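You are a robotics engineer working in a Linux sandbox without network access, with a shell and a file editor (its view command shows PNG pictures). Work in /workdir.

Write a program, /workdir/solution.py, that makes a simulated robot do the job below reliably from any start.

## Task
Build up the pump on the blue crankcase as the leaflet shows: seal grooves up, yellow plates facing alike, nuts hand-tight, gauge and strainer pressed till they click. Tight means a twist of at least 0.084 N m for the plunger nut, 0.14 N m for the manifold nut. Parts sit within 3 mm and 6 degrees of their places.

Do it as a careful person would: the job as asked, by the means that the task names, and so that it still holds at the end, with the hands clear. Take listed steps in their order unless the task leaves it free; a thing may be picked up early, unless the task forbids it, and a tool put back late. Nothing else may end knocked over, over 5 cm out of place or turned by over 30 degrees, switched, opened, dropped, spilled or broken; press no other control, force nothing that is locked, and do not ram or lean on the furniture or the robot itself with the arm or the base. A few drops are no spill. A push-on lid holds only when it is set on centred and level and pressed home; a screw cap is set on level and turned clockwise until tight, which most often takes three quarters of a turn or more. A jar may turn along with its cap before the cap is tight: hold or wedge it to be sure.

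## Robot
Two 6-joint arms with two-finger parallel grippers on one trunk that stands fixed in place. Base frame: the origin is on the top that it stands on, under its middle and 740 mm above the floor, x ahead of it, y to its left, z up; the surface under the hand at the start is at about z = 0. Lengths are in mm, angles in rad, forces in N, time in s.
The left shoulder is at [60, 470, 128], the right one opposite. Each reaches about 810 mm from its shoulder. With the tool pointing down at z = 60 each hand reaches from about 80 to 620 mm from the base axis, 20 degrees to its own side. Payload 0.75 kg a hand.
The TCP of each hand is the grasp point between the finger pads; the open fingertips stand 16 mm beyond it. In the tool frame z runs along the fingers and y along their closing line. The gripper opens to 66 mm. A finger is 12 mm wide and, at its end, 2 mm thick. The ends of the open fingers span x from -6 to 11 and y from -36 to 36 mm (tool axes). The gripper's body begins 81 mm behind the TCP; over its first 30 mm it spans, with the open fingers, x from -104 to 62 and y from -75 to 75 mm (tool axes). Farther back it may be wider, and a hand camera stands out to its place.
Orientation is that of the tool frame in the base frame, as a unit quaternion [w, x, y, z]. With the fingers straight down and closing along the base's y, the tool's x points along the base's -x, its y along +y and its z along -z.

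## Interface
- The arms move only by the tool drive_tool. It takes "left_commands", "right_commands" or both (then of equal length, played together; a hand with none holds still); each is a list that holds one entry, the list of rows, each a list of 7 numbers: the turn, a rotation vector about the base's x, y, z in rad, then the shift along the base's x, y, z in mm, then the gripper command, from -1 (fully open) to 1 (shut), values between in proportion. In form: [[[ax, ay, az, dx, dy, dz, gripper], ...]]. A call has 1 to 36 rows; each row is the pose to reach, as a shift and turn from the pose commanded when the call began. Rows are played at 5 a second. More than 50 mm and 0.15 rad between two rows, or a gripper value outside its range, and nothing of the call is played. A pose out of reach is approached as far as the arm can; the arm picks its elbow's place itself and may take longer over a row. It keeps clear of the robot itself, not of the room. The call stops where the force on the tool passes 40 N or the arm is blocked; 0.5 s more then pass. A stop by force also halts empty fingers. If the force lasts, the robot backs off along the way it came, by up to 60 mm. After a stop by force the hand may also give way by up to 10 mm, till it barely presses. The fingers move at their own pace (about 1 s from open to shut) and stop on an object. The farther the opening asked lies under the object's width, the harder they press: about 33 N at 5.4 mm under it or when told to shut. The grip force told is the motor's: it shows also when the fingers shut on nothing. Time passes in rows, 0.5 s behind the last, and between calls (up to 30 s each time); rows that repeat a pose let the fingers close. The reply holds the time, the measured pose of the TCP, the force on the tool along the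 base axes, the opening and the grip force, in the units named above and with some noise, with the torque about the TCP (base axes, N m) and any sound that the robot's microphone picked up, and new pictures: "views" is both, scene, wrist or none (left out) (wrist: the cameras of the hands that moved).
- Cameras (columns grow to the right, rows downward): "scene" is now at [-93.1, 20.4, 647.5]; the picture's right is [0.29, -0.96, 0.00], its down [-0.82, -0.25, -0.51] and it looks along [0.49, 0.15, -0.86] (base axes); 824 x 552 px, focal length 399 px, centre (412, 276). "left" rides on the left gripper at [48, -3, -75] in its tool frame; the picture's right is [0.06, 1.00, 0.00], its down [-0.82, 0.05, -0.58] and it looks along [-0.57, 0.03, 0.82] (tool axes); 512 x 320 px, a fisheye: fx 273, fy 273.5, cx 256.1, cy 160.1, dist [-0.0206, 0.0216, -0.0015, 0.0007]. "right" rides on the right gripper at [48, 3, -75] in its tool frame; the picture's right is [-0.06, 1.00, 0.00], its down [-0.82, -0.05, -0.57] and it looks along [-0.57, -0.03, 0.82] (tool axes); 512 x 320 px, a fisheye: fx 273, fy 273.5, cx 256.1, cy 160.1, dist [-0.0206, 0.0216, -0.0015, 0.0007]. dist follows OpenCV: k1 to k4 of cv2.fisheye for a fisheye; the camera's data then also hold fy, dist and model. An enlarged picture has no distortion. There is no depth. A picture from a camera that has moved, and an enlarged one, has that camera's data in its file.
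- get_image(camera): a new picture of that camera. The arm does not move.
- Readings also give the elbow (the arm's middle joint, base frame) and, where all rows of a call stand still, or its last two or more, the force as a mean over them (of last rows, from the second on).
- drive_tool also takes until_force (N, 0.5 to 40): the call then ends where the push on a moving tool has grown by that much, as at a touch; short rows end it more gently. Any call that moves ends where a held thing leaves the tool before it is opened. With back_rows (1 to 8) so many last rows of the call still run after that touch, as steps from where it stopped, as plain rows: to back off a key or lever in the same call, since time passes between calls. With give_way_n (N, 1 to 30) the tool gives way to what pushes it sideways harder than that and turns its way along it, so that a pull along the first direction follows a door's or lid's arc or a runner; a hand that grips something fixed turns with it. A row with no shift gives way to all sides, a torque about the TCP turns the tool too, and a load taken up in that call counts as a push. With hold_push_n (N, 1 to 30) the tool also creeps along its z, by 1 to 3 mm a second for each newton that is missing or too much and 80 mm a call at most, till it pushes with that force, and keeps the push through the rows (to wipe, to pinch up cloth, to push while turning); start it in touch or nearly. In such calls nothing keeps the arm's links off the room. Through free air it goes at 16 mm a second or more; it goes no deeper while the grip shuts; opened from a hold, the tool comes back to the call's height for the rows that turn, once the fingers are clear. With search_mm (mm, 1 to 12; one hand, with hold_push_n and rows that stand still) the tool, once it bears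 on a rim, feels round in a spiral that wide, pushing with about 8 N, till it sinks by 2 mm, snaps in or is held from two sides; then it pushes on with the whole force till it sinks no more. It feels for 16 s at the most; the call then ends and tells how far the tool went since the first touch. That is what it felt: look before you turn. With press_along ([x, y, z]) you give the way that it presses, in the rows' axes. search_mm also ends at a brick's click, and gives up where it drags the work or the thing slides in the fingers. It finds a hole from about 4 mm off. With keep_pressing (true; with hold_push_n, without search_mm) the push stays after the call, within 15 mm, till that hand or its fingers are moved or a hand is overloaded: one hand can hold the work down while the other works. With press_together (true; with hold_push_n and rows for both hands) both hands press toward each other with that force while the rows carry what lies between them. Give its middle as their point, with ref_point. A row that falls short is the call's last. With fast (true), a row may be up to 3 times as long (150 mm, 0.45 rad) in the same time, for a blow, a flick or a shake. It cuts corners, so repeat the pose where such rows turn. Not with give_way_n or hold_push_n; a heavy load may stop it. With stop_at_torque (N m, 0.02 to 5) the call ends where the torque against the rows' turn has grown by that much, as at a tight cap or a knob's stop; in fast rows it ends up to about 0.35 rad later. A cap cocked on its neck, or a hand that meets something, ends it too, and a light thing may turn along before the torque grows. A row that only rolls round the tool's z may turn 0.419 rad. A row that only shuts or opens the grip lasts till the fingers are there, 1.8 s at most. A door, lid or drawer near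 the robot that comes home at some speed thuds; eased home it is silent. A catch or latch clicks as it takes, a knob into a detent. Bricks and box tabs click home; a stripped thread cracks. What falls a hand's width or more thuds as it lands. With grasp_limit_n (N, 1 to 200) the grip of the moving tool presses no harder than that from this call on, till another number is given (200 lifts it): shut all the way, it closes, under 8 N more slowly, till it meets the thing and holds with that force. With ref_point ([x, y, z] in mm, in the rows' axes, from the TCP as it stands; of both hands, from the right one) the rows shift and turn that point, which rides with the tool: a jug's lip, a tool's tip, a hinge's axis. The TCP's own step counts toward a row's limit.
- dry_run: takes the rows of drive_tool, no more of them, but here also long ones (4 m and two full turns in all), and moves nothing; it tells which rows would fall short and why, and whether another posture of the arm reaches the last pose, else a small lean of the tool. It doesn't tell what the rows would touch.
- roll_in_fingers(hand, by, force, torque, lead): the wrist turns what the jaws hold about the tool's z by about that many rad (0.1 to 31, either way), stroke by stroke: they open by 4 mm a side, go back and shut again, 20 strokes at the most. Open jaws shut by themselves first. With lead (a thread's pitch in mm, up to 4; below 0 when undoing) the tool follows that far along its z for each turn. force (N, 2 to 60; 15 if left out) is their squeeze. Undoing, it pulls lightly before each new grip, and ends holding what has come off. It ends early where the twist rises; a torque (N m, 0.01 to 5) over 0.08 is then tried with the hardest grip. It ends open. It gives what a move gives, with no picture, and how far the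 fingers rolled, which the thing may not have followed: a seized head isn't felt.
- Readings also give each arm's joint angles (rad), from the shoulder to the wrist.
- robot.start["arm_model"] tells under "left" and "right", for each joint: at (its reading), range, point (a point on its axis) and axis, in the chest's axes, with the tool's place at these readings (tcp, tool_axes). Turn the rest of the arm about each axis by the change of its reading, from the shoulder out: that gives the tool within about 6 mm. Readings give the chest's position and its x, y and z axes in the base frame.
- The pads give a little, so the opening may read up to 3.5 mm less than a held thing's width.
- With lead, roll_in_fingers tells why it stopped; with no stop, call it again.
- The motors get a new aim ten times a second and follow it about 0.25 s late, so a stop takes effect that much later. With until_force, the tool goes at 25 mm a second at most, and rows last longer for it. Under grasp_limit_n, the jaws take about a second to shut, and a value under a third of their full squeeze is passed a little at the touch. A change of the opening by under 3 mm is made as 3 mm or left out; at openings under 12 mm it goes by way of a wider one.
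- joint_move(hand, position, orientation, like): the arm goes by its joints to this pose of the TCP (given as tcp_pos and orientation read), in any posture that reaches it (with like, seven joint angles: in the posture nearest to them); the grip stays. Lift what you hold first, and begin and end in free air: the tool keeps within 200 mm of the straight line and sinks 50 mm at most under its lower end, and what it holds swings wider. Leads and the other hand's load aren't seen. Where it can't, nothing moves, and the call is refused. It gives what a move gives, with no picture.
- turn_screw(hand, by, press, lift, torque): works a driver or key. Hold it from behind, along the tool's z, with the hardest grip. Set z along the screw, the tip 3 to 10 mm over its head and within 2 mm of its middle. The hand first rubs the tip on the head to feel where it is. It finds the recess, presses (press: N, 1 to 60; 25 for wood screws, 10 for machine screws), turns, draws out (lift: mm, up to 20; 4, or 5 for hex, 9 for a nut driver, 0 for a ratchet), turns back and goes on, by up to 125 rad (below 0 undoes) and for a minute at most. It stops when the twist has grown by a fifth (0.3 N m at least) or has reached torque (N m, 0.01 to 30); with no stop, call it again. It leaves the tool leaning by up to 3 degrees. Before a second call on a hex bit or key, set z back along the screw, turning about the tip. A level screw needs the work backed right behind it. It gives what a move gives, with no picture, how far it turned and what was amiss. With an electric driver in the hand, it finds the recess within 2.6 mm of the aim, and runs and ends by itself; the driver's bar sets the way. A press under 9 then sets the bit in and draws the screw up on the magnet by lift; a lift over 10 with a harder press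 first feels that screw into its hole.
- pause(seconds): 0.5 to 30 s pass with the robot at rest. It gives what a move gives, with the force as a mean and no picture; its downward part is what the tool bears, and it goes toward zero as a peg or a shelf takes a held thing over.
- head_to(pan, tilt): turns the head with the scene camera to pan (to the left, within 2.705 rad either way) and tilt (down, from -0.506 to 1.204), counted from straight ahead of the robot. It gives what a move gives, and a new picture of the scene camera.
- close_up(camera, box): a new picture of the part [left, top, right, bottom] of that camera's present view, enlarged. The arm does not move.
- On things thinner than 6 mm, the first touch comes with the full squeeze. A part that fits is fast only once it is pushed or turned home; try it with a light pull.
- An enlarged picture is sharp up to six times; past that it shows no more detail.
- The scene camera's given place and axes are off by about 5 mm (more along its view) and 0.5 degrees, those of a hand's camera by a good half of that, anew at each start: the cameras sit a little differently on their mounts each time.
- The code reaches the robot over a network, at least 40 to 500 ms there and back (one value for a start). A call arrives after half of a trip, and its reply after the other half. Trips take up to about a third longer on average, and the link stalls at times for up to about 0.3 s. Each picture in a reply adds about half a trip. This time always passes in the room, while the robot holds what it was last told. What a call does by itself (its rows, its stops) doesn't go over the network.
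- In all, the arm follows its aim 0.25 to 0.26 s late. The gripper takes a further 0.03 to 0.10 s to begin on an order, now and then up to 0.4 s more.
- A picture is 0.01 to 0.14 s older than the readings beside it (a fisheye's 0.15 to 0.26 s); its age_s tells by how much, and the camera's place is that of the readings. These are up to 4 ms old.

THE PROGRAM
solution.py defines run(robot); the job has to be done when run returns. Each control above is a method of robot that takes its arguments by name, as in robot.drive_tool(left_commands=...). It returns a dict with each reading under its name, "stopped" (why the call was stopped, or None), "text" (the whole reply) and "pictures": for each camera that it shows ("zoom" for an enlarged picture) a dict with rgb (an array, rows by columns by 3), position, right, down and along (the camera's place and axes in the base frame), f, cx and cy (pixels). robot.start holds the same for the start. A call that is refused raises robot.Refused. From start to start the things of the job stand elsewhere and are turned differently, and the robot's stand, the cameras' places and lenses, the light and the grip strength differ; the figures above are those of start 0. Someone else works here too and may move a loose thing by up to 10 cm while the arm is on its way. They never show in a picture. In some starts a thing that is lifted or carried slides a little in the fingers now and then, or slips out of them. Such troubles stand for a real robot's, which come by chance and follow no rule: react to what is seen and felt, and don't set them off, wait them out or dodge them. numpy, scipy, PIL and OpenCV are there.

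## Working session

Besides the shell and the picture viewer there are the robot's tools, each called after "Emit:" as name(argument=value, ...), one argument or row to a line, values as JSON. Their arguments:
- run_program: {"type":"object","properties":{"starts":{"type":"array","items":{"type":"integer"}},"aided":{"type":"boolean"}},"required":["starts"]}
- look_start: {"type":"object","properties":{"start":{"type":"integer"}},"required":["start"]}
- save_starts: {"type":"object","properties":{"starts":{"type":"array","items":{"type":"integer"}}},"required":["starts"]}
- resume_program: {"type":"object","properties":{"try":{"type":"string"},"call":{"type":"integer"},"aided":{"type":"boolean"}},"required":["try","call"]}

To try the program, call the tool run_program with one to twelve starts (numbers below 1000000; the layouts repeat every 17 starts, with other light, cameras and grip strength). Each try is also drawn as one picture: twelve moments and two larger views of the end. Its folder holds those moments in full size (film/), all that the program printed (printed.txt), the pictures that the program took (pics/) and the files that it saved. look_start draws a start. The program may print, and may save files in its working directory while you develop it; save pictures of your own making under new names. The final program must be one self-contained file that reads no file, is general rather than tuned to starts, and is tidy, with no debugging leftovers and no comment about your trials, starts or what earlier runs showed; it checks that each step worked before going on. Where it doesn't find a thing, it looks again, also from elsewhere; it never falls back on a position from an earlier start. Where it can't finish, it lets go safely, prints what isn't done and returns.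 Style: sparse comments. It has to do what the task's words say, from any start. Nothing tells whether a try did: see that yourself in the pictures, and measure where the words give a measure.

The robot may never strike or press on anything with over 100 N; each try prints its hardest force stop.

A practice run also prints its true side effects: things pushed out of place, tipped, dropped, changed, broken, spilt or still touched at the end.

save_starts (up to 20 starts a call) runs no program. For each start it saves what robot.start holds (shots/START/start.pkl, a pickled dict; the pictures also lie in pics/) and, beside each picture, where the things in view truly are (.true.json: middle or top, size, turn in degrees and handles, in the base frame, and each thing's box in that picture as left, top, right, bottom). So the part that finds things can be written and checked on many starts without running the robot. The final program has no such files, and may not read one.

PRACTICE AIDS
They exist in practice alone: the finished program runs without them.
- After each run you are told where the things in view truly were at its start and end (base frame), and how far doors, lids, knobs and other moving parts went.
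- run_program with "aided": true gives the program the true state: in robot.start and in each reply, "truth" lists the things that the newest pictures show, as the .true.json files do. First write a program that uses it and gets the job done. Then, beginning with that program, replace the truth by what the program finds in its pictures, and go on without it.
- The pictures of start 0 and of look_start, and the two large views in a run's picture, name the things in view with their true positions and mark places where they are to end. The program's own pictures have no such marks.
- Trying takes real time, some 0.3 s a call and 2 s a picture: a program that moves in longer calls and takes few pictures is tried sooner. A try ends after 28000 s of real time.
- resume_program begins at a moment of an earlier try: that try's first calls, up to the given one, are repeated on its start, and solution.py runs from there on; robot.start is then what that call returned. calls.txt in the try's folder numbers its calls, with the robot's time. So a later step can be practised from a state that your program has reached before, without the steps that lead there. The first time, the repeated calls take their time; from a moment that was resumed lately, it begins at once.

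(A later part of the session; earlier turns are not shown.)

```bash
cd /workdir && cat dev/p1_core.py dev/p2_parts.py
```

```text
"""Builds the plunger pump on the blue crankcase. Lengths in mm, angles in rad."""
import itertools
import re

import cv2
import numpy as np
from scipy.spatial.transform import Rotation

UP = np.array([0.0, 0.0, 1.0])
SPINS = np.arange(24) * np.pi / 12


class Trouble(Exception):
    """A step did not work."""


# ---------------------------------------------------------------- frames

def vec(*values):
    return np.array(values, float)


def norm(v):
    return float(np.linalg.norm(v))


def unit(v):
    return v / (norm(v) + 1e-18)


def wrap(angle, period=2 * np.pi):
    return (angle + period / 2) % period - period / 2


def rot_x(a):
    return np.array([[1, 0, 0], [0, np.cos(a), -np.sin(a)], [0, np.sin(a), np.cos(a)]])


def rot_y(a):
    return np.array([[np.cos(a), 0, np.sin(a)], [0, 1, 0], [-np.sin(a), 0, np.cos(a)]])


def rot_z(a):
    return np.array([[np.cos(a), -np.sin(a), 0], [np.sin(a), np.cos(a), 0], [0, 0, 1]])


def turn(w):
    return cv2.Rodrigues(np.array(w, float))[0]


def turn_of(R):
    axis, cosine = vec(R[2, 1] - R[1, 2], R[0, 2] - R[2, 0], R[1, 0] - R[0, 1]) / 2, (np.trace(R) - 1) / 2
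    return unit(axis) * np.arctan2(norm(axis), cosine) if cosine > -0.9 else Rotation.from_matrix(R).as_rotvec()


def turn_onto(a, b):
    """The least rotation that takes direction a to direction b."""
    axis = np.cross(a, b)
    return turn(unit(axis) * np.arctan2(norm(axis), a @ b))


def frame(p=(0, 0, 0), R=np.eye(3)):
    T = np.eye(4)
    T[:3, :3], T[:3, 3] = R, p
    return T


def inv(T):
    return frame(-T[:3, :3].T @ T[:3, 3], T[:3, :3].T)


def carry(T, points):
    return np.asarray(points, float) @ T[:3, :3].T + T[:3, 3]


def shifted(T, by):
    return frame(T[:3, 3] + by, T[:3, :3])


def spun(pose, angles):
    return [pose @ frame(R=rot_z(angle)) for angle in angles]


def nudge(x):
    return frame(x[:3], turn(x[3:]))


def nudge_of(T):
    return np.r_[T[:3, 3], turn_of(T[:3, :3])]


def yaw_of(T):
    return float(np.arctan2(T[1, 0], T[0, 0]))


def tilt_of(T):
    return float(np.arccos(np.clip(T[2, 2], -1, 1)))


def facing(yaw, pitch=0.0, roll=0.0):
    """Tool axes with the fingers down and the camera looking along yaw; pitch lowers the camera's side."""
    return rot_z(yaw) @ np.diag([-1.0, 1.0, -1.0]) @ rot_y(-pitch) @ rot_x(roll)


# ---------------------------------------------------------------- shapes

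class Shape:
    """Edges to look for, and the solids that may hide them."""

    def __init__(self):
        self.points, self.tangents = np.zeros((0, 3)), np.zeros((0, 3))
        self.posts, self.blocks, self.domes = [], [], []

    def add(self, points, tangents):
        self.points, self.tangents = np.vstack([self.points, points]), np.vstack([self.tangents, tangents])
        return self

    def ring(self, r, z, at=(0, 0), count=36):
        a = (np.arange(count) + 0.5) * 2 * np.pi / count
        c, s = np.cos(a), np.sin(a)
        return self.add(np.c_[at[0] + r * c, at[1] + r * s, z + 0 * a], np.c_[-s, c, 0 * a])

    def line(self, a, b, gap=4.0):
        a, b = np.array(a, float), np.array(b, float)
        count = max(2, round(norm(b - a) / gap))
        t = (np.arange(count)[:, None] + 0.5) / count
        return self.add(a + (b - a) * t, np.tile(unit(b - a), (count, 1)))

    def outline(self, half_x, half_y, z, corner, gap=4.0):
        for s in (-1, 1):
            self.line((s * half_x, corner - half_y, z), (s * half_x, half_y - corner, z), gap)
            self.line((corner - half_x, s * half_y, z), (half_x - corner, s * half_y, z), gap)
        return self

    def post(self, r, z0, z1, at=(0, 0), sides=0):
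        """An upright cylinder; sides is the number of edge points on each flank."""
        self.posts.append((at[0], at[1], r, z0, z1, sides))
        return self

    def hexagon(self, across, z0, z1):
        """A prism with flats toward +y and -y."""
        corners = [across / np.sqrt(3) * vec(np.cos(a), np.sin(a), 0) for a in np.arange(7) * np.pi / 3]
        for a, b in zip(corners, corners[1:]):
            self.line(a + z0 * UP, b + z0 * UP, across / 9).line(a + z0 * UP, a + (z1 - 0.7) * UP, (z1 - z0) / 5)
            self.line(a + (z1 - 0.35) * UP, b + (z1 - 0.35) * UP, across / 9)
        return self.post(across / 2, z0, z1 - 0.5)

    def dome(self, r, z, rise):
        self.domes.append((r, z, rise))
        return self.post(0.85 * r, z, z + 0.5 * rise).post(0.5 * r, z, z + 0.85 * rise)

    def block(self, low, high):
        self.blocks.append((np.array(low, float), np.array(high, float)))
        return self

    def join(self, other, at=(0, 0, 0), edges=True):
        if edges:
            self.add(other.points + at, other.tangents)
        for x, y, r, z0, z1, sides in other.posts:
            self.post(r, z0 + at[2], z1 + at[2], (x + at[0], y + at[1]), sides * edges)
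        for low, high in other.blocks:
            self.block(low + at, high + at)
        return self

    def squashed(self, scale):
        """Pressed along y to this share of its width, and bulging along x."""
        shape, stretch = Shape(), vec(1.25 - 0.25 * scale, scale, 1)
        shape.posts = [(x, y, r * scale, *rest) for x, y, r, *rest in self.posts]
        return shape.add(self.points * stretch, self.tangents * stretch)

    def clearance(self, points):
        """The least level distance from the points to the posts that stand higher than they are."""
        return min(np.min(np.hypot(points[:, 0] - x, points[:, 1] - y) - r, where=points[:, 2] < z1, initial=np.inf)
                   for x, y, r, _, z1, _ in self.posts)

    def hides(self, points, eye, slack=0.25):
        ray = eye - points + 1e-9
        hidden = np.zeros(len(points), bool)
        a = (ray[:, :2] ** 2).sum(1)
        for x, y, r, z0, z1, _ in self.posts:
            off = points[:, :2] - (x, y)
            b = (off * ray[:, :2]).sum(1)
            d = b * b - a * ((off ** 2).sum(1) - (r - slack) ** 2)
            root = np.sqrt(np.maximum(d, 0))
            t0, t1 = (z0 + slack - points[:, 2]) / ray[:, 2], (z1 - slack - points[:, 2]) / ray[:, 2]
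            enter = np.maximum(np.maximum((-b - root) / a, np.minimum(t0, t1)), 0)
            hidden |= (d > 0) & (np.minimum(np.minimum((root - b) / a, np.maximum(t0, t1)), 1) > enter)
        for low, high in self.blocks:
            t0, t1 = (low + slack - points) / ray, (high - slack - points) / ray
            hidden |= np.minimum(np.maximum(t0, t1).min(1), 1) > np.maximum(np.minimum(t0, t1).max(1), 0)
        return hidden

    def edges(self, eye):
        points, tangents = [self.points], [self.tangents]
        for x, y, r, z0, z1, sides in self.posts:
            away = np.hypot(eye[0] - x, eye[1] - y)
            if sides and away > 1.5 * r:
                for s in (-1, 1):
                    a = np.arctan2(eye[1] - y, eye[0] - x) + s * np.arccos(r / away)
                    z = z0 + (z1 - z0) * (np.arange(sides) + 0.5) / sides
                    points.append(np.c_[x + r * np.cos(a) + 0 * z, y + r * np.sin(a) + 0 * z, z])
                    tangents.append(np.tile(UP, (sides, 1)))
        for r, z, rise in self.domes:
            way = unit((eye - z * UP) / (r, r, rise))
            side = unit(np.cross(way, UP))
            a = np.linspace(0.25, np.pi - 0.25, 14)[:, None]
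            points.append((np.cos(a) * side + np.sin(a) * np.cross(side, way)) * (r, r, rise) + z * UP)
            tangents.append((np.cos(a) * np.cross(side, way) - np.sin(a) * side) * (r, r, rise))
        points, tangents = np.vstack(points), np.vstack(tangents)
        seen = ~self.hides(points, eye)
        return points[seen], tangents[seen]


def solids(shape, pose):
    """For each solid of a shape, the corners of its foot and of its top."""
    circle = np.c_[np.cos(np.arange(16) * np.pi / 8), np.sin(np.arange(16) * np.pi / 8)]
    outlines = [(circle * r + (x, y), z0, z1) for x, y, r, z0, z1, _ in shape.posts]
    outlines += [(np.array([(a[0], b[1]) for a in (low, high) for b in (low, high)]), low[2], high[2])
                 for low, high in shape.blocks]
    return [carry(pose, [(x, y, z) for x, y in outline for z in (z0, z1)]) for outline, z0, z1 in outlines]


# ---------------------------------------------------------------- pictures

def picture_pose(picture):
    u, _, v = np.linalg.svd(np.array([picture["right"], picture["down"], picture["along"]], float).T)
    return frame(picture["position"], u @ v)


def pick_up(image, uv):
    uv = np.atleast_2d(uv).astype(np.float32)
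    flat = uv[None] if uv.ndim == 2 else uv
    out = cv2.remap(image, flat[..., 0], flat[..., 1], cv2.INTER_LINEAR, borderMode=cv2.BORDER_REPLICATE)
    return out[0] if uv.ndim == 2 else out


def direction_field(image, floor=0.02):
    """Per pixel, the doubled edge direction, of length near 1 on a clear edge."""
    gx, gy = cv2.Sobel(image, -1, 1, 0) / 8, cv2.Sobel(image, -1, 0, 1) / 8
    xx, xy, yy = (gx * gx).sum(2), (gx * gy).sum(2), (gy * gy).sum(2)
    scale = xx + yy + floor ** 2
    return (xx - yy) / scale, 2 * xy / scale


class Fit:
    def __init__(self, pose, information, share, count):
        self.pose, self.information, self.share, self.count = pose, information, share, count
        self.merit = count * share ** 3


class View:
    """An undistorted picture and the pose of its camera."""

    def __init__(self, picture, pose=None, scale=1.0):
        self.rgb = cv2.resize(np.ascontiguousarray(picture["rgb"][..., :3]), None, fx=scale, fy=scale, interpolation=cv2.INTER_AREA)
        self.f, self.centre = scale * picture["f"], scale * vec(picture["cx"], picture["cy"]) - 0.5
        self.pose = picture_pose(picture) if pose is None else pose
        self.image = cv2.GaussianBlur(np.sqrt(self.rgb.astype(np.float32) / 255), (0, 0), 0.7)
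        self.open = np.zeros(self.rgb.shape[:2], np.float32)
        self.open[3:-3, 3:-3] = 1
        self.fields = {}

    @property
    def eye(self):
        return self.pose[:3, 3]

    def pixels(self, local):
        return self.f * local[..., :2] / np.maximum(local[..., 2:], 1e-3) + self.centre

    def project(self, points):
        return self.pixels(carry(inv(self.pose), points))

    def onto(self, uv, z):
        ray = self.pose[:3, :3] @ np.r_[(np.asarray(uv) - self.centre) / self.f, 1]
        return self.eye + ray * (z - self.eye[2]) / ray[2]

    def shows(self, uv):
        return pick_up(self.open, uv) > 0.99

    def cover(self, points, margin=3):
        """Marks the hull of these points as hidden."""
        uv = np.clip(self.project(points), -1e4, 1e4).astype(np.int32)
        hull = cv2.convexHull(uv)
        cv2.fillConvexPoly(self.open, hull, 0)
        cv2.polylines(self.open, [hull], True, 0, 2 * margin)
        self.fields = {}

    def from_above(self, image, low, size, z, cell):
        """The image as it falls on the plane z; rows run along y, columns along x."""
        K = np.array([[self.f, 0, self.centre[0]], [0, self.f, self.centre[1]], [0, 0, 1]])
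        H = K @ inv(self.pose)[:3] @ np.array([[cell, 0, low[0]], [0, cell, low[1]], [0, 0, z], [0, 0, 1]])
        return cv2.warpPerspective(image, H, tuple(int(s) for s in size), flags=cv2.INTER_LINEAR | cv2.WARP_INVERSE_MAP)

    def tints(self, table=None):
        """Per pixel, how much redder, yellower and brighter than the wood it is; table marks where wood is expected."""
        log = np.log(cv2.GaussianBlur(self.image, (0, 0), 0.5) + 0.02)
        tints = np.dstack([log[..., 0] - log[..., 1], log[..., 1] - log[..., 2], log.mean(2)])
        sample = tints[::3, ::3][(self.open if table is None else table)[::3, ::3] > 0]
        warm = sample[(sample[:, 0] > 0.02) & (sample[:, 1] > 0.07) & (sample[:, 2] > -0.8)]
        return self.without_tape(tints - np.median(warm if len(warm) > 50 else tints.reshape(-1, 3), axis=0))

    def without_tape(self, tints):
        """Makes long yellow strips look like wood. What touches them and is redder or greener stays."""
        green = tints[..., 0] < -0.2
        _, labels, boxes, _ = cv2.connectedComponentsWithStats(np.uint8((tints[..., 1] > 0.06) & ~green))
        scale, lengths = self.f / self.eye[2], np.hypot(boxes[:, 2], boxes[:, 3])
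        for label in np.nonzero((lengths > 60 * scale) & (boxes[:, 4] < 22 * scale * lengths))[0]:
            strip = labels == label
            redder = tints[..., 0] > np.median(tints[strip, 0]) + 0.03
            tints[(cv2.dilate(np.uint8(strip), np.ones((3, 3))) > 0) & ~redder & ~green & bool(label)] = 0
        return tints

    def trace(self, shape, pose):
        """The shape's visible edge points, their pixels and the edge normals there."""
        to_camera = inv(self.pose) @ pose
        points, tangents = shape.edges(inv(to_camera)[:3, 3])
        uv = self.pixels(carry(to_camera, points))
        along = self.pixels(carry(to_camera, points + 0.01 * tangents)) - uv
        along /= np.linalg.norm(along, axis=1, keepdims=True) + 1e-12
        return points, uv, np.c_[-along[:, 1], along[:, 0]]

    def search(self, shape, pose, radius, plane=None):
        """Slides the shape by up to radius mm, square to plane or to the view, to where its edges match best."""
        points, uv, normals = self.trace(shape, pose)
        depth = carry(inv(self.pose) @ pose, points)[:, 2].mean()
        shrink = 1.25 ** max(0, round(np.log(self.f / depth / 1.5) / np.log(1.25)))
        size = (np.array(self.rgb.shape[1::-1]) / shrink).astype(int)
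        scale = size / np.array(self.rgb.shape[1::-1])
        r = int(radius * self.f / depth / shrink) + 1
        if shrink not in self.fields:
            small = cv2.GaussianBlur(cv2.resize(self.image, size, interpolation=cv2.INTER_AREA), (0, 0), 0.7)
            clear = cv2.resize(self.open, size, interpolation=cv2.INTER_AREA)
            self.fields[shrink] = [cv2.GaussianBlur(field, (0, 0), 0.8) * clear for field in direction_field(small)]
        fields = [cv2.copyMakeBorder(field, *[2 * r + 2] * 4, cv2.BORDER_CONSTANT) for field in self.fields[shrink]]
        votes = np.zeros((2 * r + 1, 2 * r + 1), np.float32)
        for (u, v), (x, y) in zip(np.round((uv + 0.5) * scale - 0.5).astype(int) + r + 2, normals):
            if 0 <= u < fields[0].shape[1] - 2 * r and 0 <= v < fields[0].shape[0] - 2 * r:
                window = np.s_[v:v + 2 * r + 1, u:u + 2 * r + 1]
                votes += (x * x - y * y) * fields[0][window] + 2 * x * y * fields[1][window]
        row, column = np.unravel_index(votes.argmax(), votes.shape)
        slide = np.r_[(vec(column, row) - r) / scale * depth / self.f, 0]
        slide, sight = self.pose[:3, :3] @ slide, carry(pose, points).mean(0) - self.eye
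        return shifted(pose, slide if plane is None else slide - (sight + slide) * (slide @ plane) / ((sight + slide) @ plane))

    def nearest_edges(self, uv, normals, reach):
        steps = np.arange(-reach - 1, reach + 1.01, 0.5)
        line = uv[:, None] + steps[None, :, None] * normals[:, None]
        across = normals[:, None, ::-1] * (1.5, -1.5)
        profile = sum(pick_up(self.image, line + k * across) for k in (-1, 0, 1)) / 3
        slope, steps = np.linalg.norm(profile[:, 2:] - profile[:, :-2], axis=2), steps[1:-1]
        peak = (slope[:, 1:-1] > slope[:, 2:]) & (slope[:, 1:-1] >= slope[:, :-2])
        merit = peak * np.minimum(slope[:, 1:-1], 0.07) * np.exp(-0.5 * (steps[1:-1] / (0.7 * reach)) ** 2)
        k, i = np.arange(len(uv)), merit.argmax(1) + 1
        a, b, c = slope[k, i - 1], slope[k, i], slope[k, i + 1]
        offset = steps[i] + 0.25 * (a - c) / np.minimum(a - 2 * b + c, -1e-6)
        strength = np.clip((b - 0.012) / 0.03, 0, 1) * (merit.max(1) > 0)
        return np.where(strength > 0, offset, 0), strength

    def fit(self, shape, pose, spread, prior=None, reaches=(8, 5, 3, 2)):
        """Moves the pose till the shape's edges lie on the picture's; spread is the doubt about prior."""
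        prior = pose if prior is None else prior
        stiffness = np.diag(1 / np.array(spread, float) ** 2)
        for reach in reaches:
            points, uv, normals = self.trace(shape, pose)
            keep = self.shows(uv) if len(uv) else []
            if np.sum(keep) < 6:
                return Fit(pose, np.zeros((6, 6)), 0.0, 0)
            points, uv, normals = points[keep], uv[keep], normals[keep]
            offset, strength = self.nearest_edges(uv, normals, reach)
            goal, soft = (uv * normals).sum(1) + offset, max(0.6, reach / 4)
            for step in range(5):
                to_camera = inv(self.pose) @ pose
                local = carry(to_camera, points)
                miss = goal - (self.pixels(local) * normals).sum(1)
                pull = np.c_[normals, -(normals * local[:, :2]).sum(1) / local[:, 2]] * self.f / local[:, 2:]
                pull = pull @ to_camera[:3, :3]
                J = np.c_[pull, np.cross(points, pull)]
                weight = strength / (1 + (miss / (soft * max(1, 3 - step))) ** 2) / (2 * soft) ** 2
                information = J.T @ (J * weight[:, None])
                gradient = J.T @ (weight * miss) + stiffness @ nudge_of(inv(pose) @ prior)
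                pose = pose @ nudge(np.linalg.solve(information + stiffness, gradient))
        matched = strength * (np.abs(miss) < 1.2)
        return Fit(pose, information, float(matched.mean()), float(matched.sum()))

    def best_fit(self, shape, poses, spread):
        fits = [self.fit(shape, pose, spread, reaches=(14, 10, 6, 4, 3, 2)) for pose in poses]
        return max(fits, key=lambda fit: fit.count)

    def locate(self, shape, pose, radius, spread, turns=(0,), enough=0.7, plane=None):
        """Search and fit, from the pose turned (about plane or the view) by each of turns till one fits well."""
        best = None
        for angle in turns:
            axis = unit(pose[:3, 3] - self.eye) if plane is None else plane
            start = frame(pose[:3, 3], turn(angle * axis) @ pose[:3, :3])
            fit = self.fit(shape, self.search(shape, start, radius, plane), spread, reaches=(14, 10, 6, 4, 3, 2))
            best = fit if best is None or fit.count > best.count else best
            if best.share > enough:
                break
        return best


# ---------------------------------------------------------------- the pump

DECK, ROD_TOP, CROWN, STUD_TOP = 82.0, 121.4, 134.0, 146.3
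RODS, STUDS = (-42.0, 0.0, 42.0), (-76.0, 76.0)


def crankcase_shape():
    """The bare crankcase: y along the row of rods, the yellow plate toward -x."""
    shape = Shape().outline(25.7, 89.6, DECK, 6).outline(50, 115, 8, 4, gap=6)
    shape.block((-25.5, -89, 0), (25.5, 89, DECK - 1.2)).block((-45, -80, 0), (45, 80, 60))
    shape.block((-10, -115, 27), (10, 0, 52)).block((-50, -115, 0), (50, 115, 8))
    for x in (-38, 38):
        shape.post(7, 8, 14, (x, -103)).post(7, 8, 14, (x, 103))
    for y in RODS:
        shape.ring(12.5, DECK, (0, y), 24).ring(3, ROD_TOP, (0, y), 10).post(3.9, DECK - 2, ROD_TOP - 2, (0, y), 8)
    for y in STUDS:
        shape.ring(3, STUD_TOP, (0, y), 10).post(3.85, DECK, STUD_TOP - 3, (0, y), 12)
    return shape


def manifold_shape():
    """Lying along y as it sits on the pump: the red port toward -y."""
    shape = Shape().block((-19, -62, 0), (19, 62, 52)).block((-11.4, -76, 0), (11.4, 76, 52))
    shape.block((-22, -50, 28), (22, 50, 44))
    a = (np.arange(14) + 0.5) * np.pi / 14
    for s in (-1, 1):
        shape.ring(12.4, 52, (0, 21 * s), 28).ring(5.05, 52, (0, 21 * s), 16).ring(6.4, 52, (0, 21 * s), 16)
        shape.ring(4.4, 52, (0, 76 * s), 16).post(11.4, 0, 52, (0, 76 * s)).line((19.05 * s, -52, 52), (19.05 * s, 52, 52))
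        shape.add(np.c_[11.4 * np.cos(a), s * (76 + 11.4 * np.sin(a)), 52 + 0 * a], np.c_[-np.sin(a), s * np.cos(a), 0 * a])
        for x in (-11.4, 11.4):
            shape.line((x, 65 * s, 52), (x, 76 * s, 52), 3)
    return shape


def turned(rings, *posts):
    shape = Shape()
    for r, z in rings:
        shape.ring(r, z, count=int(np.clip(3 * r, 12, 36)))
    for r, z0, z1, sides in posts:
        shape.post(r, z0, z1, sides=sides)
    return shape


def dome_nut(across, height, r, rise):
    return Shape().hexagon(across, 0, height).ring(r, height).dome(r, height, rise)


def on_side(heading, slant=0.0):
    """The axes of a part that lies with its x up."""
    return rot_z(heading) @ rot_y(np.pi / 2 - slant) @ rot_z(np.pi)


class Kind:
    """A sort of part. It is gripped across width at the height hold, with the force squeeze, by a hand that may lean.

    Its bulk is at the height middle. On its side its axis rises by one of slants."""

    def __init__(self, name, colour, shape, width, height, hold, squeeze, lean=0.4, flats=0, middle=None, slants=(0,)):
        self.name, self.colour, self.shape, self.width, self.height = name, colour, shape, width, height
        self.hold, self.squeeze, self.lean, self.flats, self.slants = hold, squeeze, lean, flats, slants
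        self.middle, self.flat_down = middle or height / 2, rot_z(np.pi / 6 * (flats == 6))
        self.size = max(height, 2 * np.abs(shape.points[:, :2]).max())
        self.hull = np.vstack([*solids(shape, np.eye(4)), shape.points[::3] * (1, 1, 0)])

    def rested(self, spot, R):
        """Its pose on the table with these axes and its middle over the spot."""
        T = frame(spot, R) @ frame(-UP * self.middle)
        return shifted(T, -UP * carry(T, self.shape.points)[:, 2].min())

    def standing(self, spot, posture):
        spins = (0, 0.35, 0.7) if self.flats else (0,)
        return [self.rested(spot, rot_z(spin) @ rot_x(np.pi * (posture < 0))) for spin in spins]

    def lying(self, spot, headings):
        return [self.rested(spot, on_side(heading, slant) @ self.flat_down) for slant in self.slants for heading in headings]


OIL_SEAL = Kind("oil seal", "black", turned([(12, 8.54), (9.42, 9), (5.34, 9), (7.84, 8.3), (12, 0.6), (4.1, 0)], (12, 0, 8.4, 4)),
                24, 9, 6.2, 10)
PLUNGER = Kind("ceramic plunger", "white", turned([(8, 29), (7.2, 30), (4.23, 30), (8, 0.45), (7.6, 0), (4.5, 0)], (8, 0, 29, 10)),
               16, 30, 19, 20)
PLUNGER_NUT = Kind("plunger nut", "brass", dome_nut(13, 9.3, 6.2, 3.2), 13, 12.6, 5.5, 27, lean=0, flats=6)
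HOUSING = Kind("seal housing", "brass",
               turned([(14, 11.25), (13.32, 12), (8.35, 12), (14, 6.85), (14, 4), (14, 0.05), (9.68, 0)], (14, 0, 11.2, 4)),
               28, 12, 6.5, 20)
WATER_SEAL = Kind("water seal", "green",
                  turned([(12, 8.7), (11.38, 9.3), (8.9, 9.25), (8.09, 9.25), (11.9, 0.7), (8.09, 0)], (12, 0, 8.4, 4)),
                  24, 9.3, 5.8, 3.2)
MANIFOLD = Kind("pump manifold", "steel", manifold_shape(), 40, 52, 34, 200, flats=2)
CAP_NUT = Kind("manifold nut", "steel", dome_nut(19, 13.8, 8.9, 5.5), 19, 19.3, 6.5, 27, lean=0, flats=6)
GAUGE = Kind("gauge", "white",
             turned([(20.5, 41.05), (17.95, 41.6), (1.8, 40.1), (20.5, 37.55), (19.5, 22.5), (18, 21), (4.95, 7.45), (4.95, 6.35),
                     (4.95, 1), (3.95, 0)],
                    (19.5, 22.5, 37.3, 8), (20.5, 37.55, 40.9, 0), (18, 21, 30, 0), (7, 12.8, 22, 0), (4.95, 1, 12.3, 6)),
             40, 41.6, 32, 30, lean=0.8, middle=32, slants=(0, 0.654))
STRAINER = Kind("strainer", "blue", turned([(10.7, 12), (10.5, 33.5), (7.5, 33.5), (4.9, 0.8), (4.9, 5.4)],
                                           (11, 12.6, 33, 10), (4.9, 0, 12.4, 6)), 22, 33.5, 23, 30, lean=0.8, middle=23)
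KINDS = (OIL_SEAL, PLUNGER, PLUNGER_NUT, HOUSING, WATER_SEAL, MANIFOLD, CAP_NUT, GAUGE, STRAINER)
PLUGS = (GAUGE, STRAINER)
GROOVES = {OIL_SEAL: (6, 10), WATER_SEAL: (8.6, 10.2)}   # the radii between which a seal's face shows its groove


class Part:
    """A loose part; the origin of its pose is the middle of its foot. It may stand in for another in a plan."""

    def __init__(self, kind, pose, merit=1.0, instead=None):
        self.kind, self.pose, self.merit, self.instead = kind, pose, merit, instead
        self.failed, self.reversals = [], 0

    @property
    def middle(self):
        return carry(self.pose, UP * self.kind.middle)

    @property
    def posture(self):
        """1 upright, 0 on its side, -1 upside down."""
        return round(0.7 * self.pose[2, 2])

    @property
    def heading(self):
        return float(np.arctan2(self.pose[1, 2], self.pose[0, 2]))

    def level_pose(self):
        """The pose made to stand or lie exactly."""
        if self.posture:
            R = turn_onto(self.pose[:3, 2], self.posture * UP) @ self.pose[:3, :3]
        else:
            R = on_side(self.heading, min(self.kind.slants, key=lambda slant: abs(np.sin(slant) - self.pose[2, 2])))
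        return frame(self.middle, R) @ frame(-UP * self.kind.middle)


class Seat:
    """A part's place on the pump: its foot at the height z, with the fingers above floor.

    On the way down the foot meets its rod or hole at the height entry, and is surely on once it is bite lower.
    Fingertips that stand span apart press on its top."""

    def __init__(self, kind, y, z, floor, entry, bite, span=0.0):
        self.kind, self.y, self.z, self.floor, self.entry, self.bite, self.span = kind, y, z, floor, entry, bite, span
        self.pose, self.way = frame((0, y, z)), entry - z


SEATS = (*(Seat(OIL_SEAL, y, DECK - 9, DECK, ROD_TOP, 6, 19) for y in RODS),
         *(Seat(PLUNGER, y, DECK + 1, DECK, ROD_TOP, 6, 11) for y in RODS),
         *(Seat(PLUNGER_NUT, y, DECK + 31, DECK + 31, ROD_TOP, 0.5) for y in RODS),
         *(Seat(HOUSING, y, DECK, DECK, 123, 17, 20) for y in RODS),
         *(Seat(WATER_SEAL, y, DECK + 12, DECK + 12, 124, 7, 19) for y in RODS),
         Seat(MANIFOLD, 0, DECK, DECK, STUD_TOP, 8, 26),
         *(Seat(CAP_NUT, y, CROWN, CROWN, STUD_TOP, 3.5) for y in STUDS),
         Seat(STRAINER, 21, CROWN - 12, CROWN, CROWN, 3.5, 16),
         Seat(GAUGE, -21, CROWN - 12.3, CROWN, CROWN, 3.5, 26))


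def unlike_wood(tints):
    red, yellow, bright = np.moveaxis(tints, -1, 0)
    return (np.abs(red) > 0.045) | (np.abs(yellow) > 0.075) | (bright < -0.42)


def blueness(image):
    return image[..., 2] - np.maximum(image[..., 0], image[..., 1] - 0.02)
```

```bash
cd /workdir && cat dev/p3_arm.py dev/p4_bench.py
```

```text
# ---------------------------------------------------------------- arms

UPPER_ARM, ELBOW_OFFSET, FOREARM, HAND = 305.85, 0.19596, 300.0, 199.8
JOINT_LOW = vec(-3.0, -1.75, 0.5, -2.6, 0.25, -2.93)
JOINT_HIGH = vec(3.0, 1.17, 3.0, 2.6, 2.12, 2.93)
JOINT_STIFFNESS = vec(50, 135, 170, 65, 80, 17) * 1000   # N mm / rad
JOINT_STICTION = vec(5.5, 9.5, 6, 1.9, 2.3, 5) / 1000    # how far a joint trails its aim
JOINT_JITTER = vec(2.2, 2.5, 2.5, 1.2, 1.5, 2) / 1000    # the scatter that moving a joint adds
TIP = 16.0
WIDEST = 66.0
SHORT, SLIPPED, FIRM = "out of reach", "left the tool", "tight"   # why a move ends
# One finger's cross-sections from tip to root: z, x from, x to, y from, y to (y outward from its pad).
FINGER = ((16.2, -1.5, 8.5, 0, 2.5), (-17, -13.5, 15.5, 3, 17), (-31, -18, 19, 4, 22), (-48, -25, 29, 6, 27), (-67, -25, 29, 6, 27))


def grip_for(width):
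    return np.clip(1 - 2 * width / WIDEST, -1, 1)


def finger_corners(width, side, sections):
    return np.array([(x, side * (width / 2 + y), z) for z, x0, x1, y0, y1 in sections for x in (x0, x1) for y in (y0, y1)])


def box_points(low, high, gap=6):
    axes = [np.linspace(a, b, int(np.ceil((b - a) / gap)) + 1) for a, b in zip(low, high)]
    grid = np.stack(np.meshgrid(*axes), -1).reshape(-1, 3)
    return grid[((grid == low) | (grid == high)).any(1)]


def finger_points(width, gap=4):
    points = []
    for z in np.arange(TIP, -67, -gap):
        x0, x1, y0, y1 = (np.interp(-z, [-s[0] for s in FINGER], [s[k] for s in FINGER]) for k in (1, 2, 3, 4))
        points += [(x, side * (width / 2 + y), z) for side in (-1, 1) for x in np.linspace(x0, x1, 5) for y in (y0, y1)]
    return np.array(points)


# The rail, the body, the camera, the bracket opposite it, and the wrist.
HAND_POINTS = np.vstack([
    box_points((-16, -75, -95), (21, 75, -67)), box_points((-32, -40, -110), (32, 40, -67), 9),
    box_points((30, -12, -100), (63, 12, -70)), box_points((-104, -26, -135), (-32, 26, -83), 9),
    box_points((-40, -40, -230), (40, 40, -110), 20)])
# What the robot keeps away from the foot of its arm.
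HAND_BODY = np.vstack([box_points((-30, -75, -95), (30, 75, -67), 30), box_points((-10, -30, -60), (10, 30, TIP), 40)])


def finger_edges(width):
    shape = Shape()
    for side in (-1, 1):
        def at(x, y, z):
            return x, side * (width / 2 + y), z
        shape.line(at(8.7, 2.93, 14.57), at(12.46, 11.01, -4), 1.0)
        shape.line(at(7.8, -0.08, 16.18), at(-0.6, -0.1, 16.18), 0.7)
        shape.line(at(-1.6, -0.05, 15.4), at(-8.63, 1.92, -4), 1.0)
    return shape


class Arm:
    """One arm: its kinematics, their calibration by the hand camera, and moves that allow for stiction."""

    def __init__(self, link, name):
        self.link, self.name = link, name
        self.sign = -1 if name == "left" else 1
        self.shoulder = vec(60, -470 * self.sign, 128)
        s = -self.sign
        axes = np.array([[0.0594 * s, 0.9982, 0.0009 * s], [-0.8168, 0.0491 * s, -0.5748], [-0.5738, 0.0334 * s, 0.8183]])
        self.mount = picture_pose(dict(position=(47.55, -2.82 * s, -74.97), right=axes[0], down=axes[1], along=axes[2]))
        self.lens = link.robot.start["pictures"][name]
        # Joint zeros, joint flex, camera mount (shift, turn), shoulder place.
        self.errors = np.zeros(19)
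        self.doubt = np.diag(np.r_[[0.025] * 6, [0.003] * 2, [0.006] * 2, [2.5] * 3, [0.005] * 3, 6, 6, 3] ** 2)
        self.grip = -1.0
        self.read()
        self.aim = self.q.copy()

    # Kinematics as the readings have them.

    def forward(self, q):
        swing = rot_z(self.sign * q[0])
        forearm = swing @ rot_y(q[1] + q[2])
        R = forearm @ rot_z(self.sign * q[3]) @ rot_y(q[4]) @ rot_z(self.sign * q[5])
        wrist = self.shoulder + swing @ rot_y(q[1] + ELBOW_OFFSET)[:, 2] * UPPER_ARM + forearm[:, 2] * FOREARM
        return frame(wrist + R[:, 2] * HAND, R)

    def inverse(self, T):
        """Joint angles for a pose; out of reach, those of the stretched arm."""
        w = T[:3, 3] - T[:3, 2] * HAND - self.shoulder
        bend = np.arccos(np.clip((w @ w - UPPER_ARM ** 2 - FOREARM ** 2) / (2 * UPPER_ARM * FOREARM), -1, 1))
        lean = np.arctan2(np.hypot(w[0], w[1]), w[2])
        lean -= np.arctan2(FOREARM * np.sin(bend), UPPER_ARM + FOREARM * np.cos(bend))
        swing = np.arctan2(w[1], w[0])
        M = (rot_z(swing) @ rot_y(lean + bend)).T @ T[:3, :3]
        return vec(self.sign * swing, lean - ELBOW_OFFSET, bend + ELBOW_OFFSET, self.sign * np.arctan2(M[1, 2], M[0, 2]),
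                   np.arccos(np.clip(M[2, 2], -1, 1)), self.sign * np.arctan2(M[2, 1], -M[2, 0]))

    def jacobian(self, q):
        T = self.forward(q)
        moved = [self.forward(q + 1e-5 * e) for e in np.eye(6)]
        return np.array([np.r_[M[:3, 3] - T[:3, 3], turn_of(M[:3, :3] @ T[:3, :3].T)] for M in moved]).T / 1e-5

    # Kinematics with the errors found so far.

    def slip(self, q, errors):
        forearm = rot_y(q[1] + q[2])
        wrist = forearm @ rot_z(self.sign * q[3])
        moment = np.cross((wrist @ rot_y(q[4]))[:, 2], -0.9 * UP)
        elbow = moment[1] + 4.7 * np.sin(q[1] + q[2])
        load = vec(elbow + 8.2 * np.sin(q[1] + ELBOW_OFFSET), elbow, self.sign * moment @ forearm[:, 2], moment @ wrist[:, 1])
        return errors[:6] + np.r_[0, errors[6:10] * load, 0]

    def tool(self, q=None, errors=None):
        q, errors = self.q if q is None else q, self.errors if errors is None else errors
        return shifted(self.forward(q + self.slip(q, errors)), errors[16:])

    def camera(self, q=None, errors=None):
        errors = self.errors if errors is None else errors
        return self.tool(q, errors) @ shifted(self.mount, errors[10:13]) @ frame(R=turn(errors[13:16]))

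    def joints(self, T):
        q = self.inverse(shifted(T, -self.errors[16:]))
        return q - self.slip(q - self.slip(q, self.errors), self.errors)

    def margin(self, T):
        """How far the pose is from the arm's limits, in rad; 100 mm from its own foot count as one."""
        q = self.joints(T)
        body = carry(self.forward(q), HAND_BODY)
        from_foot = np.maximum(np.linalg.norm(body[:, :2] - self.shoulder[:2], axis=1) - 108, body[:, 2] - 170)
        return min((q - JOINT_LOW).min(), (JOINT_HIGH - q).min(), from_foot.min() / 100)

    def reaches(self, T, spare=0.0):
        return self.margin(T) > spare

    def learn(self, predict, seen, information, floor):
        """Kalman update from a thing's pose in the camera; predict gives that pose for a set of errors."""
        noise = np.linalg.inv(information + 1e-4 * np.eye(6)) + np.diag(np.array(floor, float) ** 2)
        errors = self.errors
        for _ in range(2):
            miss = nudge_of(inv(seen) @ predict(errors))
            H = np.array([nudge_of(inv(seen) @ predict(errors + 1e-5 * e)) - miss for e in np.eye(19)]).T / 1e-5
            gain = self.doubt @ H.T @ np.linalg.inv(H @ self.doubt @ H.T + noise)
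            errors = self.errors + gain @ (H @ (errors - self.errors) - miss)
        self.errors, self.doubt = errors, self.doubt - gain @ H @ self.doubt

    # Readings.

    def reading(self, what):
        return self.link.reply[f"{self.name}_{what}"]

    def read(self):
        """Joint angles, refined by the finer reading of the tool's pose."""
        q = np.delete(np.array(self.reading("joint angles"), float), 2)
        w, x, y, z = self.reading("orientation")
        T, weight = self.forward(q), vec(10, 10, 10, 1000, 1000, 1000)
        miss = np.r_[self.reading("tcp_pos") - T[:3, 3], turn_of(Rotation.from_quat([x, y, z, w]).as_matrix() @ T[:3, :3].T)]
        A = np.vstack([self.jacobian(q) * weight[:, None], 1000 * np.eye(6)])
        self.q = q + np.linalg.lstsq(A, np.r_[miss * weight, np.zeros(6)], rcond=None)[0]
        self.width = float(self.reading("gripper_width"))

    def look(self, point, radius):
        """An enlarged hand picture that holds the ball of this radius round the point, at up to 5 pixels to the mm."""
        x, y, z = carry(inv(self.camera()), point)
        off_axis = np.arctan2(np.hypot(x, y), z)
        u, v = vec(self.lens["cx"], self.lens["cy"]) + self.lens["f"] * off_axis * unit(vec(x, y))
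        rows, columns = self.lens["rgb"].shape[:2]
        half = np.clip(self.lens["f"] * np.arctan2(radius, norm((x, y, z))) + max(0, -v), 42, 215)
        u, v = np.clip(u, half, columns - half), np.clip(v, 4, rows - 4)
        box = [int(u - half), int(v - 4), int(u + half), int(v + 4)]
        picture = self.link.ask("close_up", camera=self.name, box=box)["pictures"]["zoom"]
        q = self.inverse(picture_pose(picture) @ inv(self.mount))
        view = View(picture, self.camera(q), min(1, 5 * norm((x, y, z)) / picture["f"]))
        view.q, view.tool = q, self.tool(q)
        return view

    def learn_mount(self, view):
        """Learns where the camera sits from the empty fingers in its picture."""
        sight, spread = unit(carry(view.tool, TIP * UP) - view.eye), (3, 3, 3, 0.004, 0.004, 0.004)
        fits = [view.locate(finger_edges(self.width), shifted(view.tool, far * sight), 11, spread) for far in (0, -4, 4, -8, 8)]
        fit = max(fits, key=lambda fit: fit.count)
        if fit.share > 0.85:
            self.learn(lambda errors: inv(self.camera(view.q, errors)) @ self.tool(view.q, errors),
                       inv(view.pose) @ fit.pose, fit.information, (0.3, 0.3, 0.3, 0.01, 0.01, 0.01))

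    def mask_fingers(self, view, width=None):
        for side in (-1, 1):
            for k in range(3):
                corners = finger_corners(self.width if width is None else width, side, FINGER[k:k + 2])
                view.cover(carry(view.tool, corners), margin=int(3 + view.f / 150))

    # Motion.

    def play(self, aims, grips=None, **options):
        """Plays joint aims as rows of drive_tool. Returns why it was stopped, if it was."""
        grips, shortfalls = [self.grip] * len(aims) if grips is None else grips, 0
        while aims and shortfalls < 8:
            start, rows = self.forward(self.aim), []
            for aim, grip in zip(aims[:36], grips):
                T = self.forward(aim)
                w = turn_of(T[:3, :3] @ start[:3, :3].T)
                rows.append([*map(float, w), *map(float, T[:3, 3] - start[:3, 3]), float(grip)])
                if norm(w) > 2.8:
                    break
            self.link.call("drive_tool", **{f"{self.name}_commands": [rows]}, views="none", **options)
            short = re.search(SHORT + r".*?row (\d+)", self.link.reply.get("text", ""))
            played = int(np.clip(int(short[1]), 1, len(rows))) if short else len(rows)
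            self.aim, self.grip = aims[played - 1], grips[played - 1]
            aims, grips = aims[played:], grips[played:]
            if self.link.reply.get("stopped"):
                self.aim = self.q.copy()
                return self.link.reply["stopped"]
            if short:
                self.aim, shortfalls = self.q.copy(), shortfalls + 1
                bridge = self.spaced(aims[:1])[:-1]
                aims, grips = bridge + aims, [self.grip] * len(bridge) + grips
        return SHORT if shortfalls else None

    def bearing(self, point):
        return float(np.arctan2(point[1] - self.shoulder[1], point[0] - self.shoulder[0]))

    def leant(self, T, spare=0.05):
        """The pose, with the hand leant toward the shoulder as far as it takes to reach it; else None."""
        axis = rot_z(self.bearing(T[:3, 3]))[:, 1]
        for lean in np.arange(0, 1.2, 0.06):
            for sign in (-1, 1):
                pose = frame(T[:3, 3], turn(sign * lean * axis) @ T[:3, :3])
                if self.reaches(pose, spare):
                    return pose
        return None

    def path(self, start, goal, pace):
        """Joint angles along an arc round the shoulder; the wrist rolls the way its joint allows."""
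        first, last = self.joints(start), self.joints(goal)
        ways = [self.bearing(T[:3, 3]) for T in (start, goal)]
        a, b = (frame(R=rot_z(-way)) @ shifted(T, -self.shoulder) for way, T in zip(ways, (start, goal)))
        swing = turn_of(turn_onto(a[:3, 2], b[:3, 2]))
        count = max(norm(goal[:3, 3] - start[:3, 3]) / pace, np.abs(last - first).max() / 0.1, 1)
        count = int(np.ceil(1.3 * count + 1 if pace > 10 else count))
        shares = np.arange(1, count + 1) / count
        path = []
        for t in shares - (pace > 10) * 0.6 * np.sin(2 * np.pi * shares) / (2 * np.pi):
            T = frame(a[:3, 3] + t * (b[:3, 3] - a[:3, 3]), turn(t * swing) @ a[:3, :3])
            T = frame(self.shoulder, rot_z(ways[0] + t * (ways[1] - ways[0]))) @ T
            leant = self.leant(T, 0.0) if self.joints(T)[2] < JOINT_LOW[2] else None
            q = self.joints(T if leant is None else leant)
            path.append(np.r_[q[:5], first[5] + t * (last[5] - first[5])])
        return path

    def spaced(self, aims):
        """Adds rows in between wherever two aims lie too far apart for one row."""
        out, last = [], self.aim
        for aim in aims:
            for count in itertools.count(int(np.abs(aim - last).max() / 0.2) + 1):
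                rows = np.linspace(last, aim, count + 1)
                steps = [nudge_of(inv(self.forward(a)) @ self.forward(b)) for a, b in zip(rows, rows[1:])]
                if all(norm(step[:3]) < 46 and norm(step[3:]) < 0.138 for step in steps):
                    break
            out, last = out + list(rows[1:]), aim
        return out

    def move(self, *goals, pace=32.0, rest=0, free=True):
        """Moves through poses. With free, nothing should be touched."""
        path, start = [], self.tool()
        for goal in goals:
            path += self.path(start, goal, pace)
            start = goal
        self.follow(path, rest, free)

    def follow(self, path, rest, free, width=None):
        """Leads each joint along the path by as much as it lags. With width, the fingers first open to that."""
        aims, way, before, last = [], np.zeros(6), self.q.copy(), self.q.copy()
        for q, ahead in zip(path, path[2:] + path[-1:] * 2):
            moving = np.abs(ahead - last) > 0.0015
            way, last = np.where(moving, np.sign(ahead - last), way), np.where(moving, q, last)
            aims.append(q + way * JOINT_STICTION)
        aims = [self.aim] * (width is not None) + self.spaced(aims) + aims[-1:] * rest
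        stopped = self.play(aims, None if width is None else [grip_for(width)] * len(aims))
        if stopped and stopped != SHORT and free:
            raise Trouble(f"the {self.name} arm was {stopped}")
        if stopped and free and norm(self.miss(self.tool(path[-1]), 0 * UP)[:3]) > 20:
            raise Trouble(f"the {self.name} arm falls short")
        if free and not stopped:
            self.learn_lag(before, way, np.abs(path[-1] - before) > 0.03)

    def learn_lag(self, before, way, slid=False):
        """Puts each joint's aim where its lag shows it to be: the true aim can't be read."""
        slid = slid | ((self.q - before) * way > 0.0012)
        error = self.q + way * JOINT_STICTION - self.aim
        trailing = self.aim + np.where(np.abs(error) > 0.006, 0.85, 0.4) * error
        stuck = np.clip(self.aim, self.q - 0.75 * JOINT_STICTION, self.q + 0.75 * JOINT_STICTION)
        self.aim = np.where(slid, trailing, stuck)

    def miss(self, goal, point):
        """The shift of a point of the tool, and the turn, that are left to the goal."""
        T = self.tool()
        return np.r_[carry(goal, point) - carry(T, point), turn_of(goal[:3, :3] @ T[:3, :3].T)]

    def lever(self, point):
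        J = self.jacobian(self.q)
        J[:3] += np.cross(J[3:].T, self.tool()[:3, :3] @ point).T
        return J

    def inch(self, goal, point, leeway, free=True):
        """A small step toward the goal, by those joints that make it with the least jitter."""
        leeway = leeway * (1, 1, 0.8, 0.6, 0.6, 0.6)
        J, miss = self.lever(point) / leeway[:, None], self.miss(goal, point) / leeway
        best, least = None, np.inf
        for chosen in list(itertools.product((0, 1), repeat=6))[1:]:
            step = np.linalg.lstsq(J * chosen, miss, rcond=None)[0] * chosen
            cost = norm(J @ step - miss) ** 2 + norm(J * chosen * JOINT_JITTER) ** 2
            if cost < least:
                best, least = step, cost
        before, way = self.q.copy(), np.sign(best)
        stopped = self.play(self.spaced([self.q + best + way * JOINT_STICTION]) + [self.q + best + way * JOINT_STICTION])
        if free and not stopped:
            self.learn_lag(before, way)
        return stopped

    def settle(self, goal, point, leeway, tries=8):
        """Inches till a point of the tool is within the leeway: level, in height, in tilt and in yaw."""
        leeway = np.repeat(leeway, (2, 1, 2, 1))
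        for k in range(tries + 1):
            miss = self.miss(goal, point) / leeway
            if max(norm(miss[:2]), abs(miss[2]), norm(miss[3:5]), abs(miss[5])) < 1 + 0.12 * max(0, k - 2):
                say("    settled", k, miss * leeway * (1, 1, 1, 1e3, 1e3, 1e3))  #DBG
                return True
            if k == tries or self.inch(goal, point, leeway):
                say("    NOT settled", k, miss * leeway * (1, 1, 1, 1e3, 1e3, 1e3))  #DBG
                return False

    def lower(self, goal, point, leeway):
        """Inches down, pushing with a few newtons at most. Returns the height left to go."""
        leeway, stalled = np.repeat(leeway, (2, 1, 2, 1)), 0
        left = -self.miss(goal, point)[2]
        while left > 0.8 and stalled < 3:
            step = min(left, 3) + 2.5 * stalled
            if self.inch(shifted(goal, (left - step) * UP), point, leeway, free=False):
                stalled = 3
            before, left = left, -self.miss(goal, point)[2]
            stalled = stalled + 1 if before - left < 0.5 else 0
            say("    lower", self.miss(goal, point)[:3], self.reading("wrist_force"))  #DBG
        return left

    def strain(self, force, point):
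        """How far the aims must lead the joints for a point of the tool to push down with this force."""
        torque = self.lever(point)[2] * -force
        return torque / JOINT_STIFFNESS + np.clip(torque / JOINT_STIFFNESS, -0.5 * JOINT_STICTION, 0.5 * JOINT_STICTION)

    def press(self, force, point):
        """Pushes down with about this force, then rests."""
        lead = self.strain(force, point)
        count = int(force / 2.5) + 1
        self.play([self.q + lead * k / count for k in range(1, count + 1)] + [self.q + lead] * 3)
        say("    press", force, self.reading("wrist_force"), self.tool()[:3, 3], self.link.clicks)  #DBG
        self.play(self.spaced([self.q.copy()]))

    def jaws(self, width, rows=1, **options):
        """Works the fingers, with the arm at rest where it is."""
        aims = self.spaced([self.q.copy()]) + [self.q.copy()] * rows
        self.play(aims, [self.grip] * (len(aims) - rows) + [grip_for(width)] * rows, **options)


class Link:
    """The robot, its latest readings, the clicks that it has heard, and its two arms."""

    def __init__(self, robot):
        self.robot, self.reply, self.clicks = robot, robot.start, 0
        self.arms = [Arm(self, "left"), Arm(self, "right")]

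    def ask(self, control, **arguments):
        try:
            reply = getattr(self.robot, control)(**arguments)
        except self.robot.Refused as refusal:
            raise Trouble(f"{control} was refused: {refusal}") from refusal
        self.clicks += any(sound in reply.get("text", "") for sound in ("click", "snap"))
        return reply

    def call(self, control, **arguments):
        self.reply = self.ask(control, **arguments)
        for arm in self.arms:
            arm.read()


# ---------------------------------------------------------------- the bench

def robot_shape():
    shape = Shape().post(56, 0, 66)
    for x in (0, -20, -40, -60, -80):
        shape.post(32, 0, 400, (x, 0))
    for y in (-470, 470):
        shape.post(112, 0, 24, (60, y)).post(72, 0, 170, (60, y)).block((-150, y - 55, 0), (0, y + 55, 80))
    return shape


class Relief:
    """The height of what stands on each cell of the table."""
    LOW, SIZE, CELL, LAYER, CEILING = vec(-160, -800), (470, 800), 2.0, 4.0, 244.0

    def __init__(self, heights):
        self.heights, self.distances = heights, {}

    @classmethod
    def cells(cls, points):
        return np.round((points[..., :2] - cls.LOW) / cls.CELL).astype(np.int32)

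    def plus(self, things):
        """With these shapes, each at its pose, standing on it too."""
        heights = self.heights.copy()
        for corners in sorted((c for shape, pose in things for c in solids(shape, pose)), key=lambda c: c[:, 2].max()):
            cv2.fillConvexPoly(heights, cv2.convexHull(self.cells(corners)), float(corners[:, 2].max()))
        return Relief(np.maximum(heights, self.heights))

    def clearance(self, points):
        """The least level distance from these points to anything that stands higher than they are."""
        if points[:, 2].min() < 0:
            return -100.0
        columns, rows = np.clip(self.cells(points), 0, np.array(self.SIZE) - 1).T
        layers = np.clip(points[:, 2] / self.LAYER, 0, self.CEILING / self.LAYER).astype(int)
        least = np.inf
        for layer in np.unique(layers):
            if layer not in self.distances:
                free = (self.heights <= layer * self.LAYER).astype(np.uint8)
                level = cv2.distanceTransform(free, cv2.DIST_L2, 5) - cv2.distanceTransform(1 - free, cv2.DIST_L2, 3)
                self.distances[layer] = np.clip(level * self.CELL - 1, -100, 100).astype(np.int8)
            chosen = layers == layer
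            least = min(least, self.distances[layer][rows[chosen], columns[chosen]].min())
        return float(least)

    def room(self, arm, T, width, headroom=0.0, load=None, floor=0.0):
        """The clearance of the hand, the forearm and the load at this pose; the fingers may come down to floor."""
        fingers = finger_points(width) if load is None else np.vstack([finger_points(width), load])
        q = arm.joints(T)
        back = -rot_z(arm.sign * q[0]) @ rot_y(q[1] + q[2])[:, 2]
        forearm = carry(T, (0, 0, -HAND)) + np.arange(0, 150, 15)[:, None] * back - 35 * UP
        fingers = np.maximum(carry(T, fingers) - headroom * UP, (-np.inf, -np.inf, floor + self.LAYER if floor else 0))
        return self.clearance(np.vstack([fingers, np.vstack([carry(T, HAND_POINTS) - 6 * UP, forearm]) - headroom * UP]))


def lean_back(heights, first):
    """From this column on, what hides a long stretch of the table is a leaflet, and leans back."""
    depth = np.zeros_like(heights)
    for column in range(first, heights.shape[1]):
        depth[:, column] = (depth[:, column - 1] + Relief.CELL) * (heights[:, column] > 0)
    stretch = depth.copy()
    for column in range(heights.shape[1] - 2, first - 1, -1):
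        stretch[:, column] = np.maximum(depth[:, column], stretch[:, column + 1] * (depth[:, column] > 0))
    return np.where(stretch > 120, np.minimum(heights, 4 + 1.8 * depth), heights)


def plate_first(view, pose):
    """The crankcase's pose, turned round if the side that should bear the yellow plate is plain blue."""
    plate = carry(pose, [(-42, y, z) for y in range(-18, 19, 3) for z in (34, 38, 42)])
    yellow = pick_up(view.tints(), view.project(plate))[:, 1]
    return pose @ frame(R=rot_z(np.pi)) if np.mean(yellow > 0.05) < 0.1 and np.mean(yellow < -0.3) > 0.2 else pose


class Bench:
    """What the head camera knows of the table, in a frame in which the crankcase stands level at z = 0."""

    def __init__(self, link):
        self.link = link
        self.correction = np.eye(4)
        self.wide = self.pump = None

    def overview(self):
        picture = self.link.ask("get_image", camera="scene")["pictures"]["scene"]
        self.wide = View(picture, self.correction @ picture_pose(picture))
        return self.wide

    def zoom(self, point, scale):
        """An enlarged head picture round the point, with about this many pixels to the mm."""
        size = vec(*self.wide.rgb.shape[1::-1])
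        half = size / 2 * np.clip(self.wide.f / (scale * norm(point - self.wide.eye)), 1 / 6, 1)
        middle = np.clip(self.wide.project(point), half, size - half)
        box = [int(v) for v in np.r_[middle - half, middle + half]]
        picture = self.link.ask("close_up", camera="scene", box=box)["pictures"]["zoom"]
        return View(picture, self.correction @ picture_pose(picture))

    def find_crankcase(self):
        for pan in (0.12, 0.6, -0.4):
            self.link.call("head_to", pan=pan, tilt=1.0)
            view, shape = self.overview(), crankcase_shape()
            blue = view.from_above(blueness(view.image), (100, -500), (110, 250), 40, 4) > 0.02
            blue = cv2.blur(blue.astype(np.float32), (12, 40))
            row, column = np.unravel_index(blue.argmax(), blue.shape)
            guess = vec(130 + 4 * column, -500 + 4 * row, 0)
            view, spread = self.zoom(guess + 60 * UP, 2.2), (8, 8, 5, 0.007, 0.007, 0.1)
            for yaws in (np.arange(-0.2, 0.21, 0.1), np.arange(-1.6, 1.6, 0.08)):
                fits = [view.fit(shape, view.search(shape, frame(guess, rot_z(yaw)), 60), spread, reaches=(12, 8, 5, 3, 2))
                        for yaw in yaws]
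                best = max(fits, key=lambda fit: fit.count)
                if best.share > 0.55:
                    return self.level(view, plate_first(view, best.pose))
        raise Trouble("the crankcase was not found")

    def level(self, view, pose):
        self.correction = frame(view.eye, turn_onto(pose[:3, 2], UP)) @ frame(-view.eye)
        self.correction = shifted(self.correction, -UP * (self.correction @ pose)[2, 3])
        self.pump = self.correction @ pose
        self.overview()

    def map_strangers(self, things):
        """A relief of all but these things and their shadows: each cell as high as the head camera's outlines allow."""
        view = self.overview()
        table = np.zeros_like(view.open)
        corners = carry(self.pump, [(x, y, 0) for x in (-220, 200) for y in (-280, 280)])
        cv2.fillConvexPoly(table, cv2.convexHull(view.project(corners).astype(np.int32)), 1)
        taken = np.uint8(unlike_wood(view.tints(table)))
        _, labels, boxes, _ = cv2.connectedComponentsWithStats(1 - cv2.morphologyEx(taken, cv2.MORPH_CLOSE, np.ones((3, 3))))
        taken = ((labels == 0) | (boxes[labels, 4] < 60)).astype(np.uint8)
        for shape, pose in things:
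            for corners in solids(shape, pose):
                view.cover(corners, margin=2)
        taken *= view.open > 0
        standing, heights = 1, 0
        for z in np.arange(0, Relief.CEILING - 4, 4.0):
            standing = standing & view.from_above(taken, Relief.LOW, Relief.SIZE, z, Relief.CELL)
            heights = heights + np.float32(4) * standing
        known = cv2.dilate(Relief(0 * heights).plus(things).heights, cv2.getStructuringElement(cv2.MORPH_ELLIPSE, (11, 11)))
        return Relief(lean_back(heights, Relief.cells(self.pump[:3, 3])[0] + 50) * (known == 0))
```

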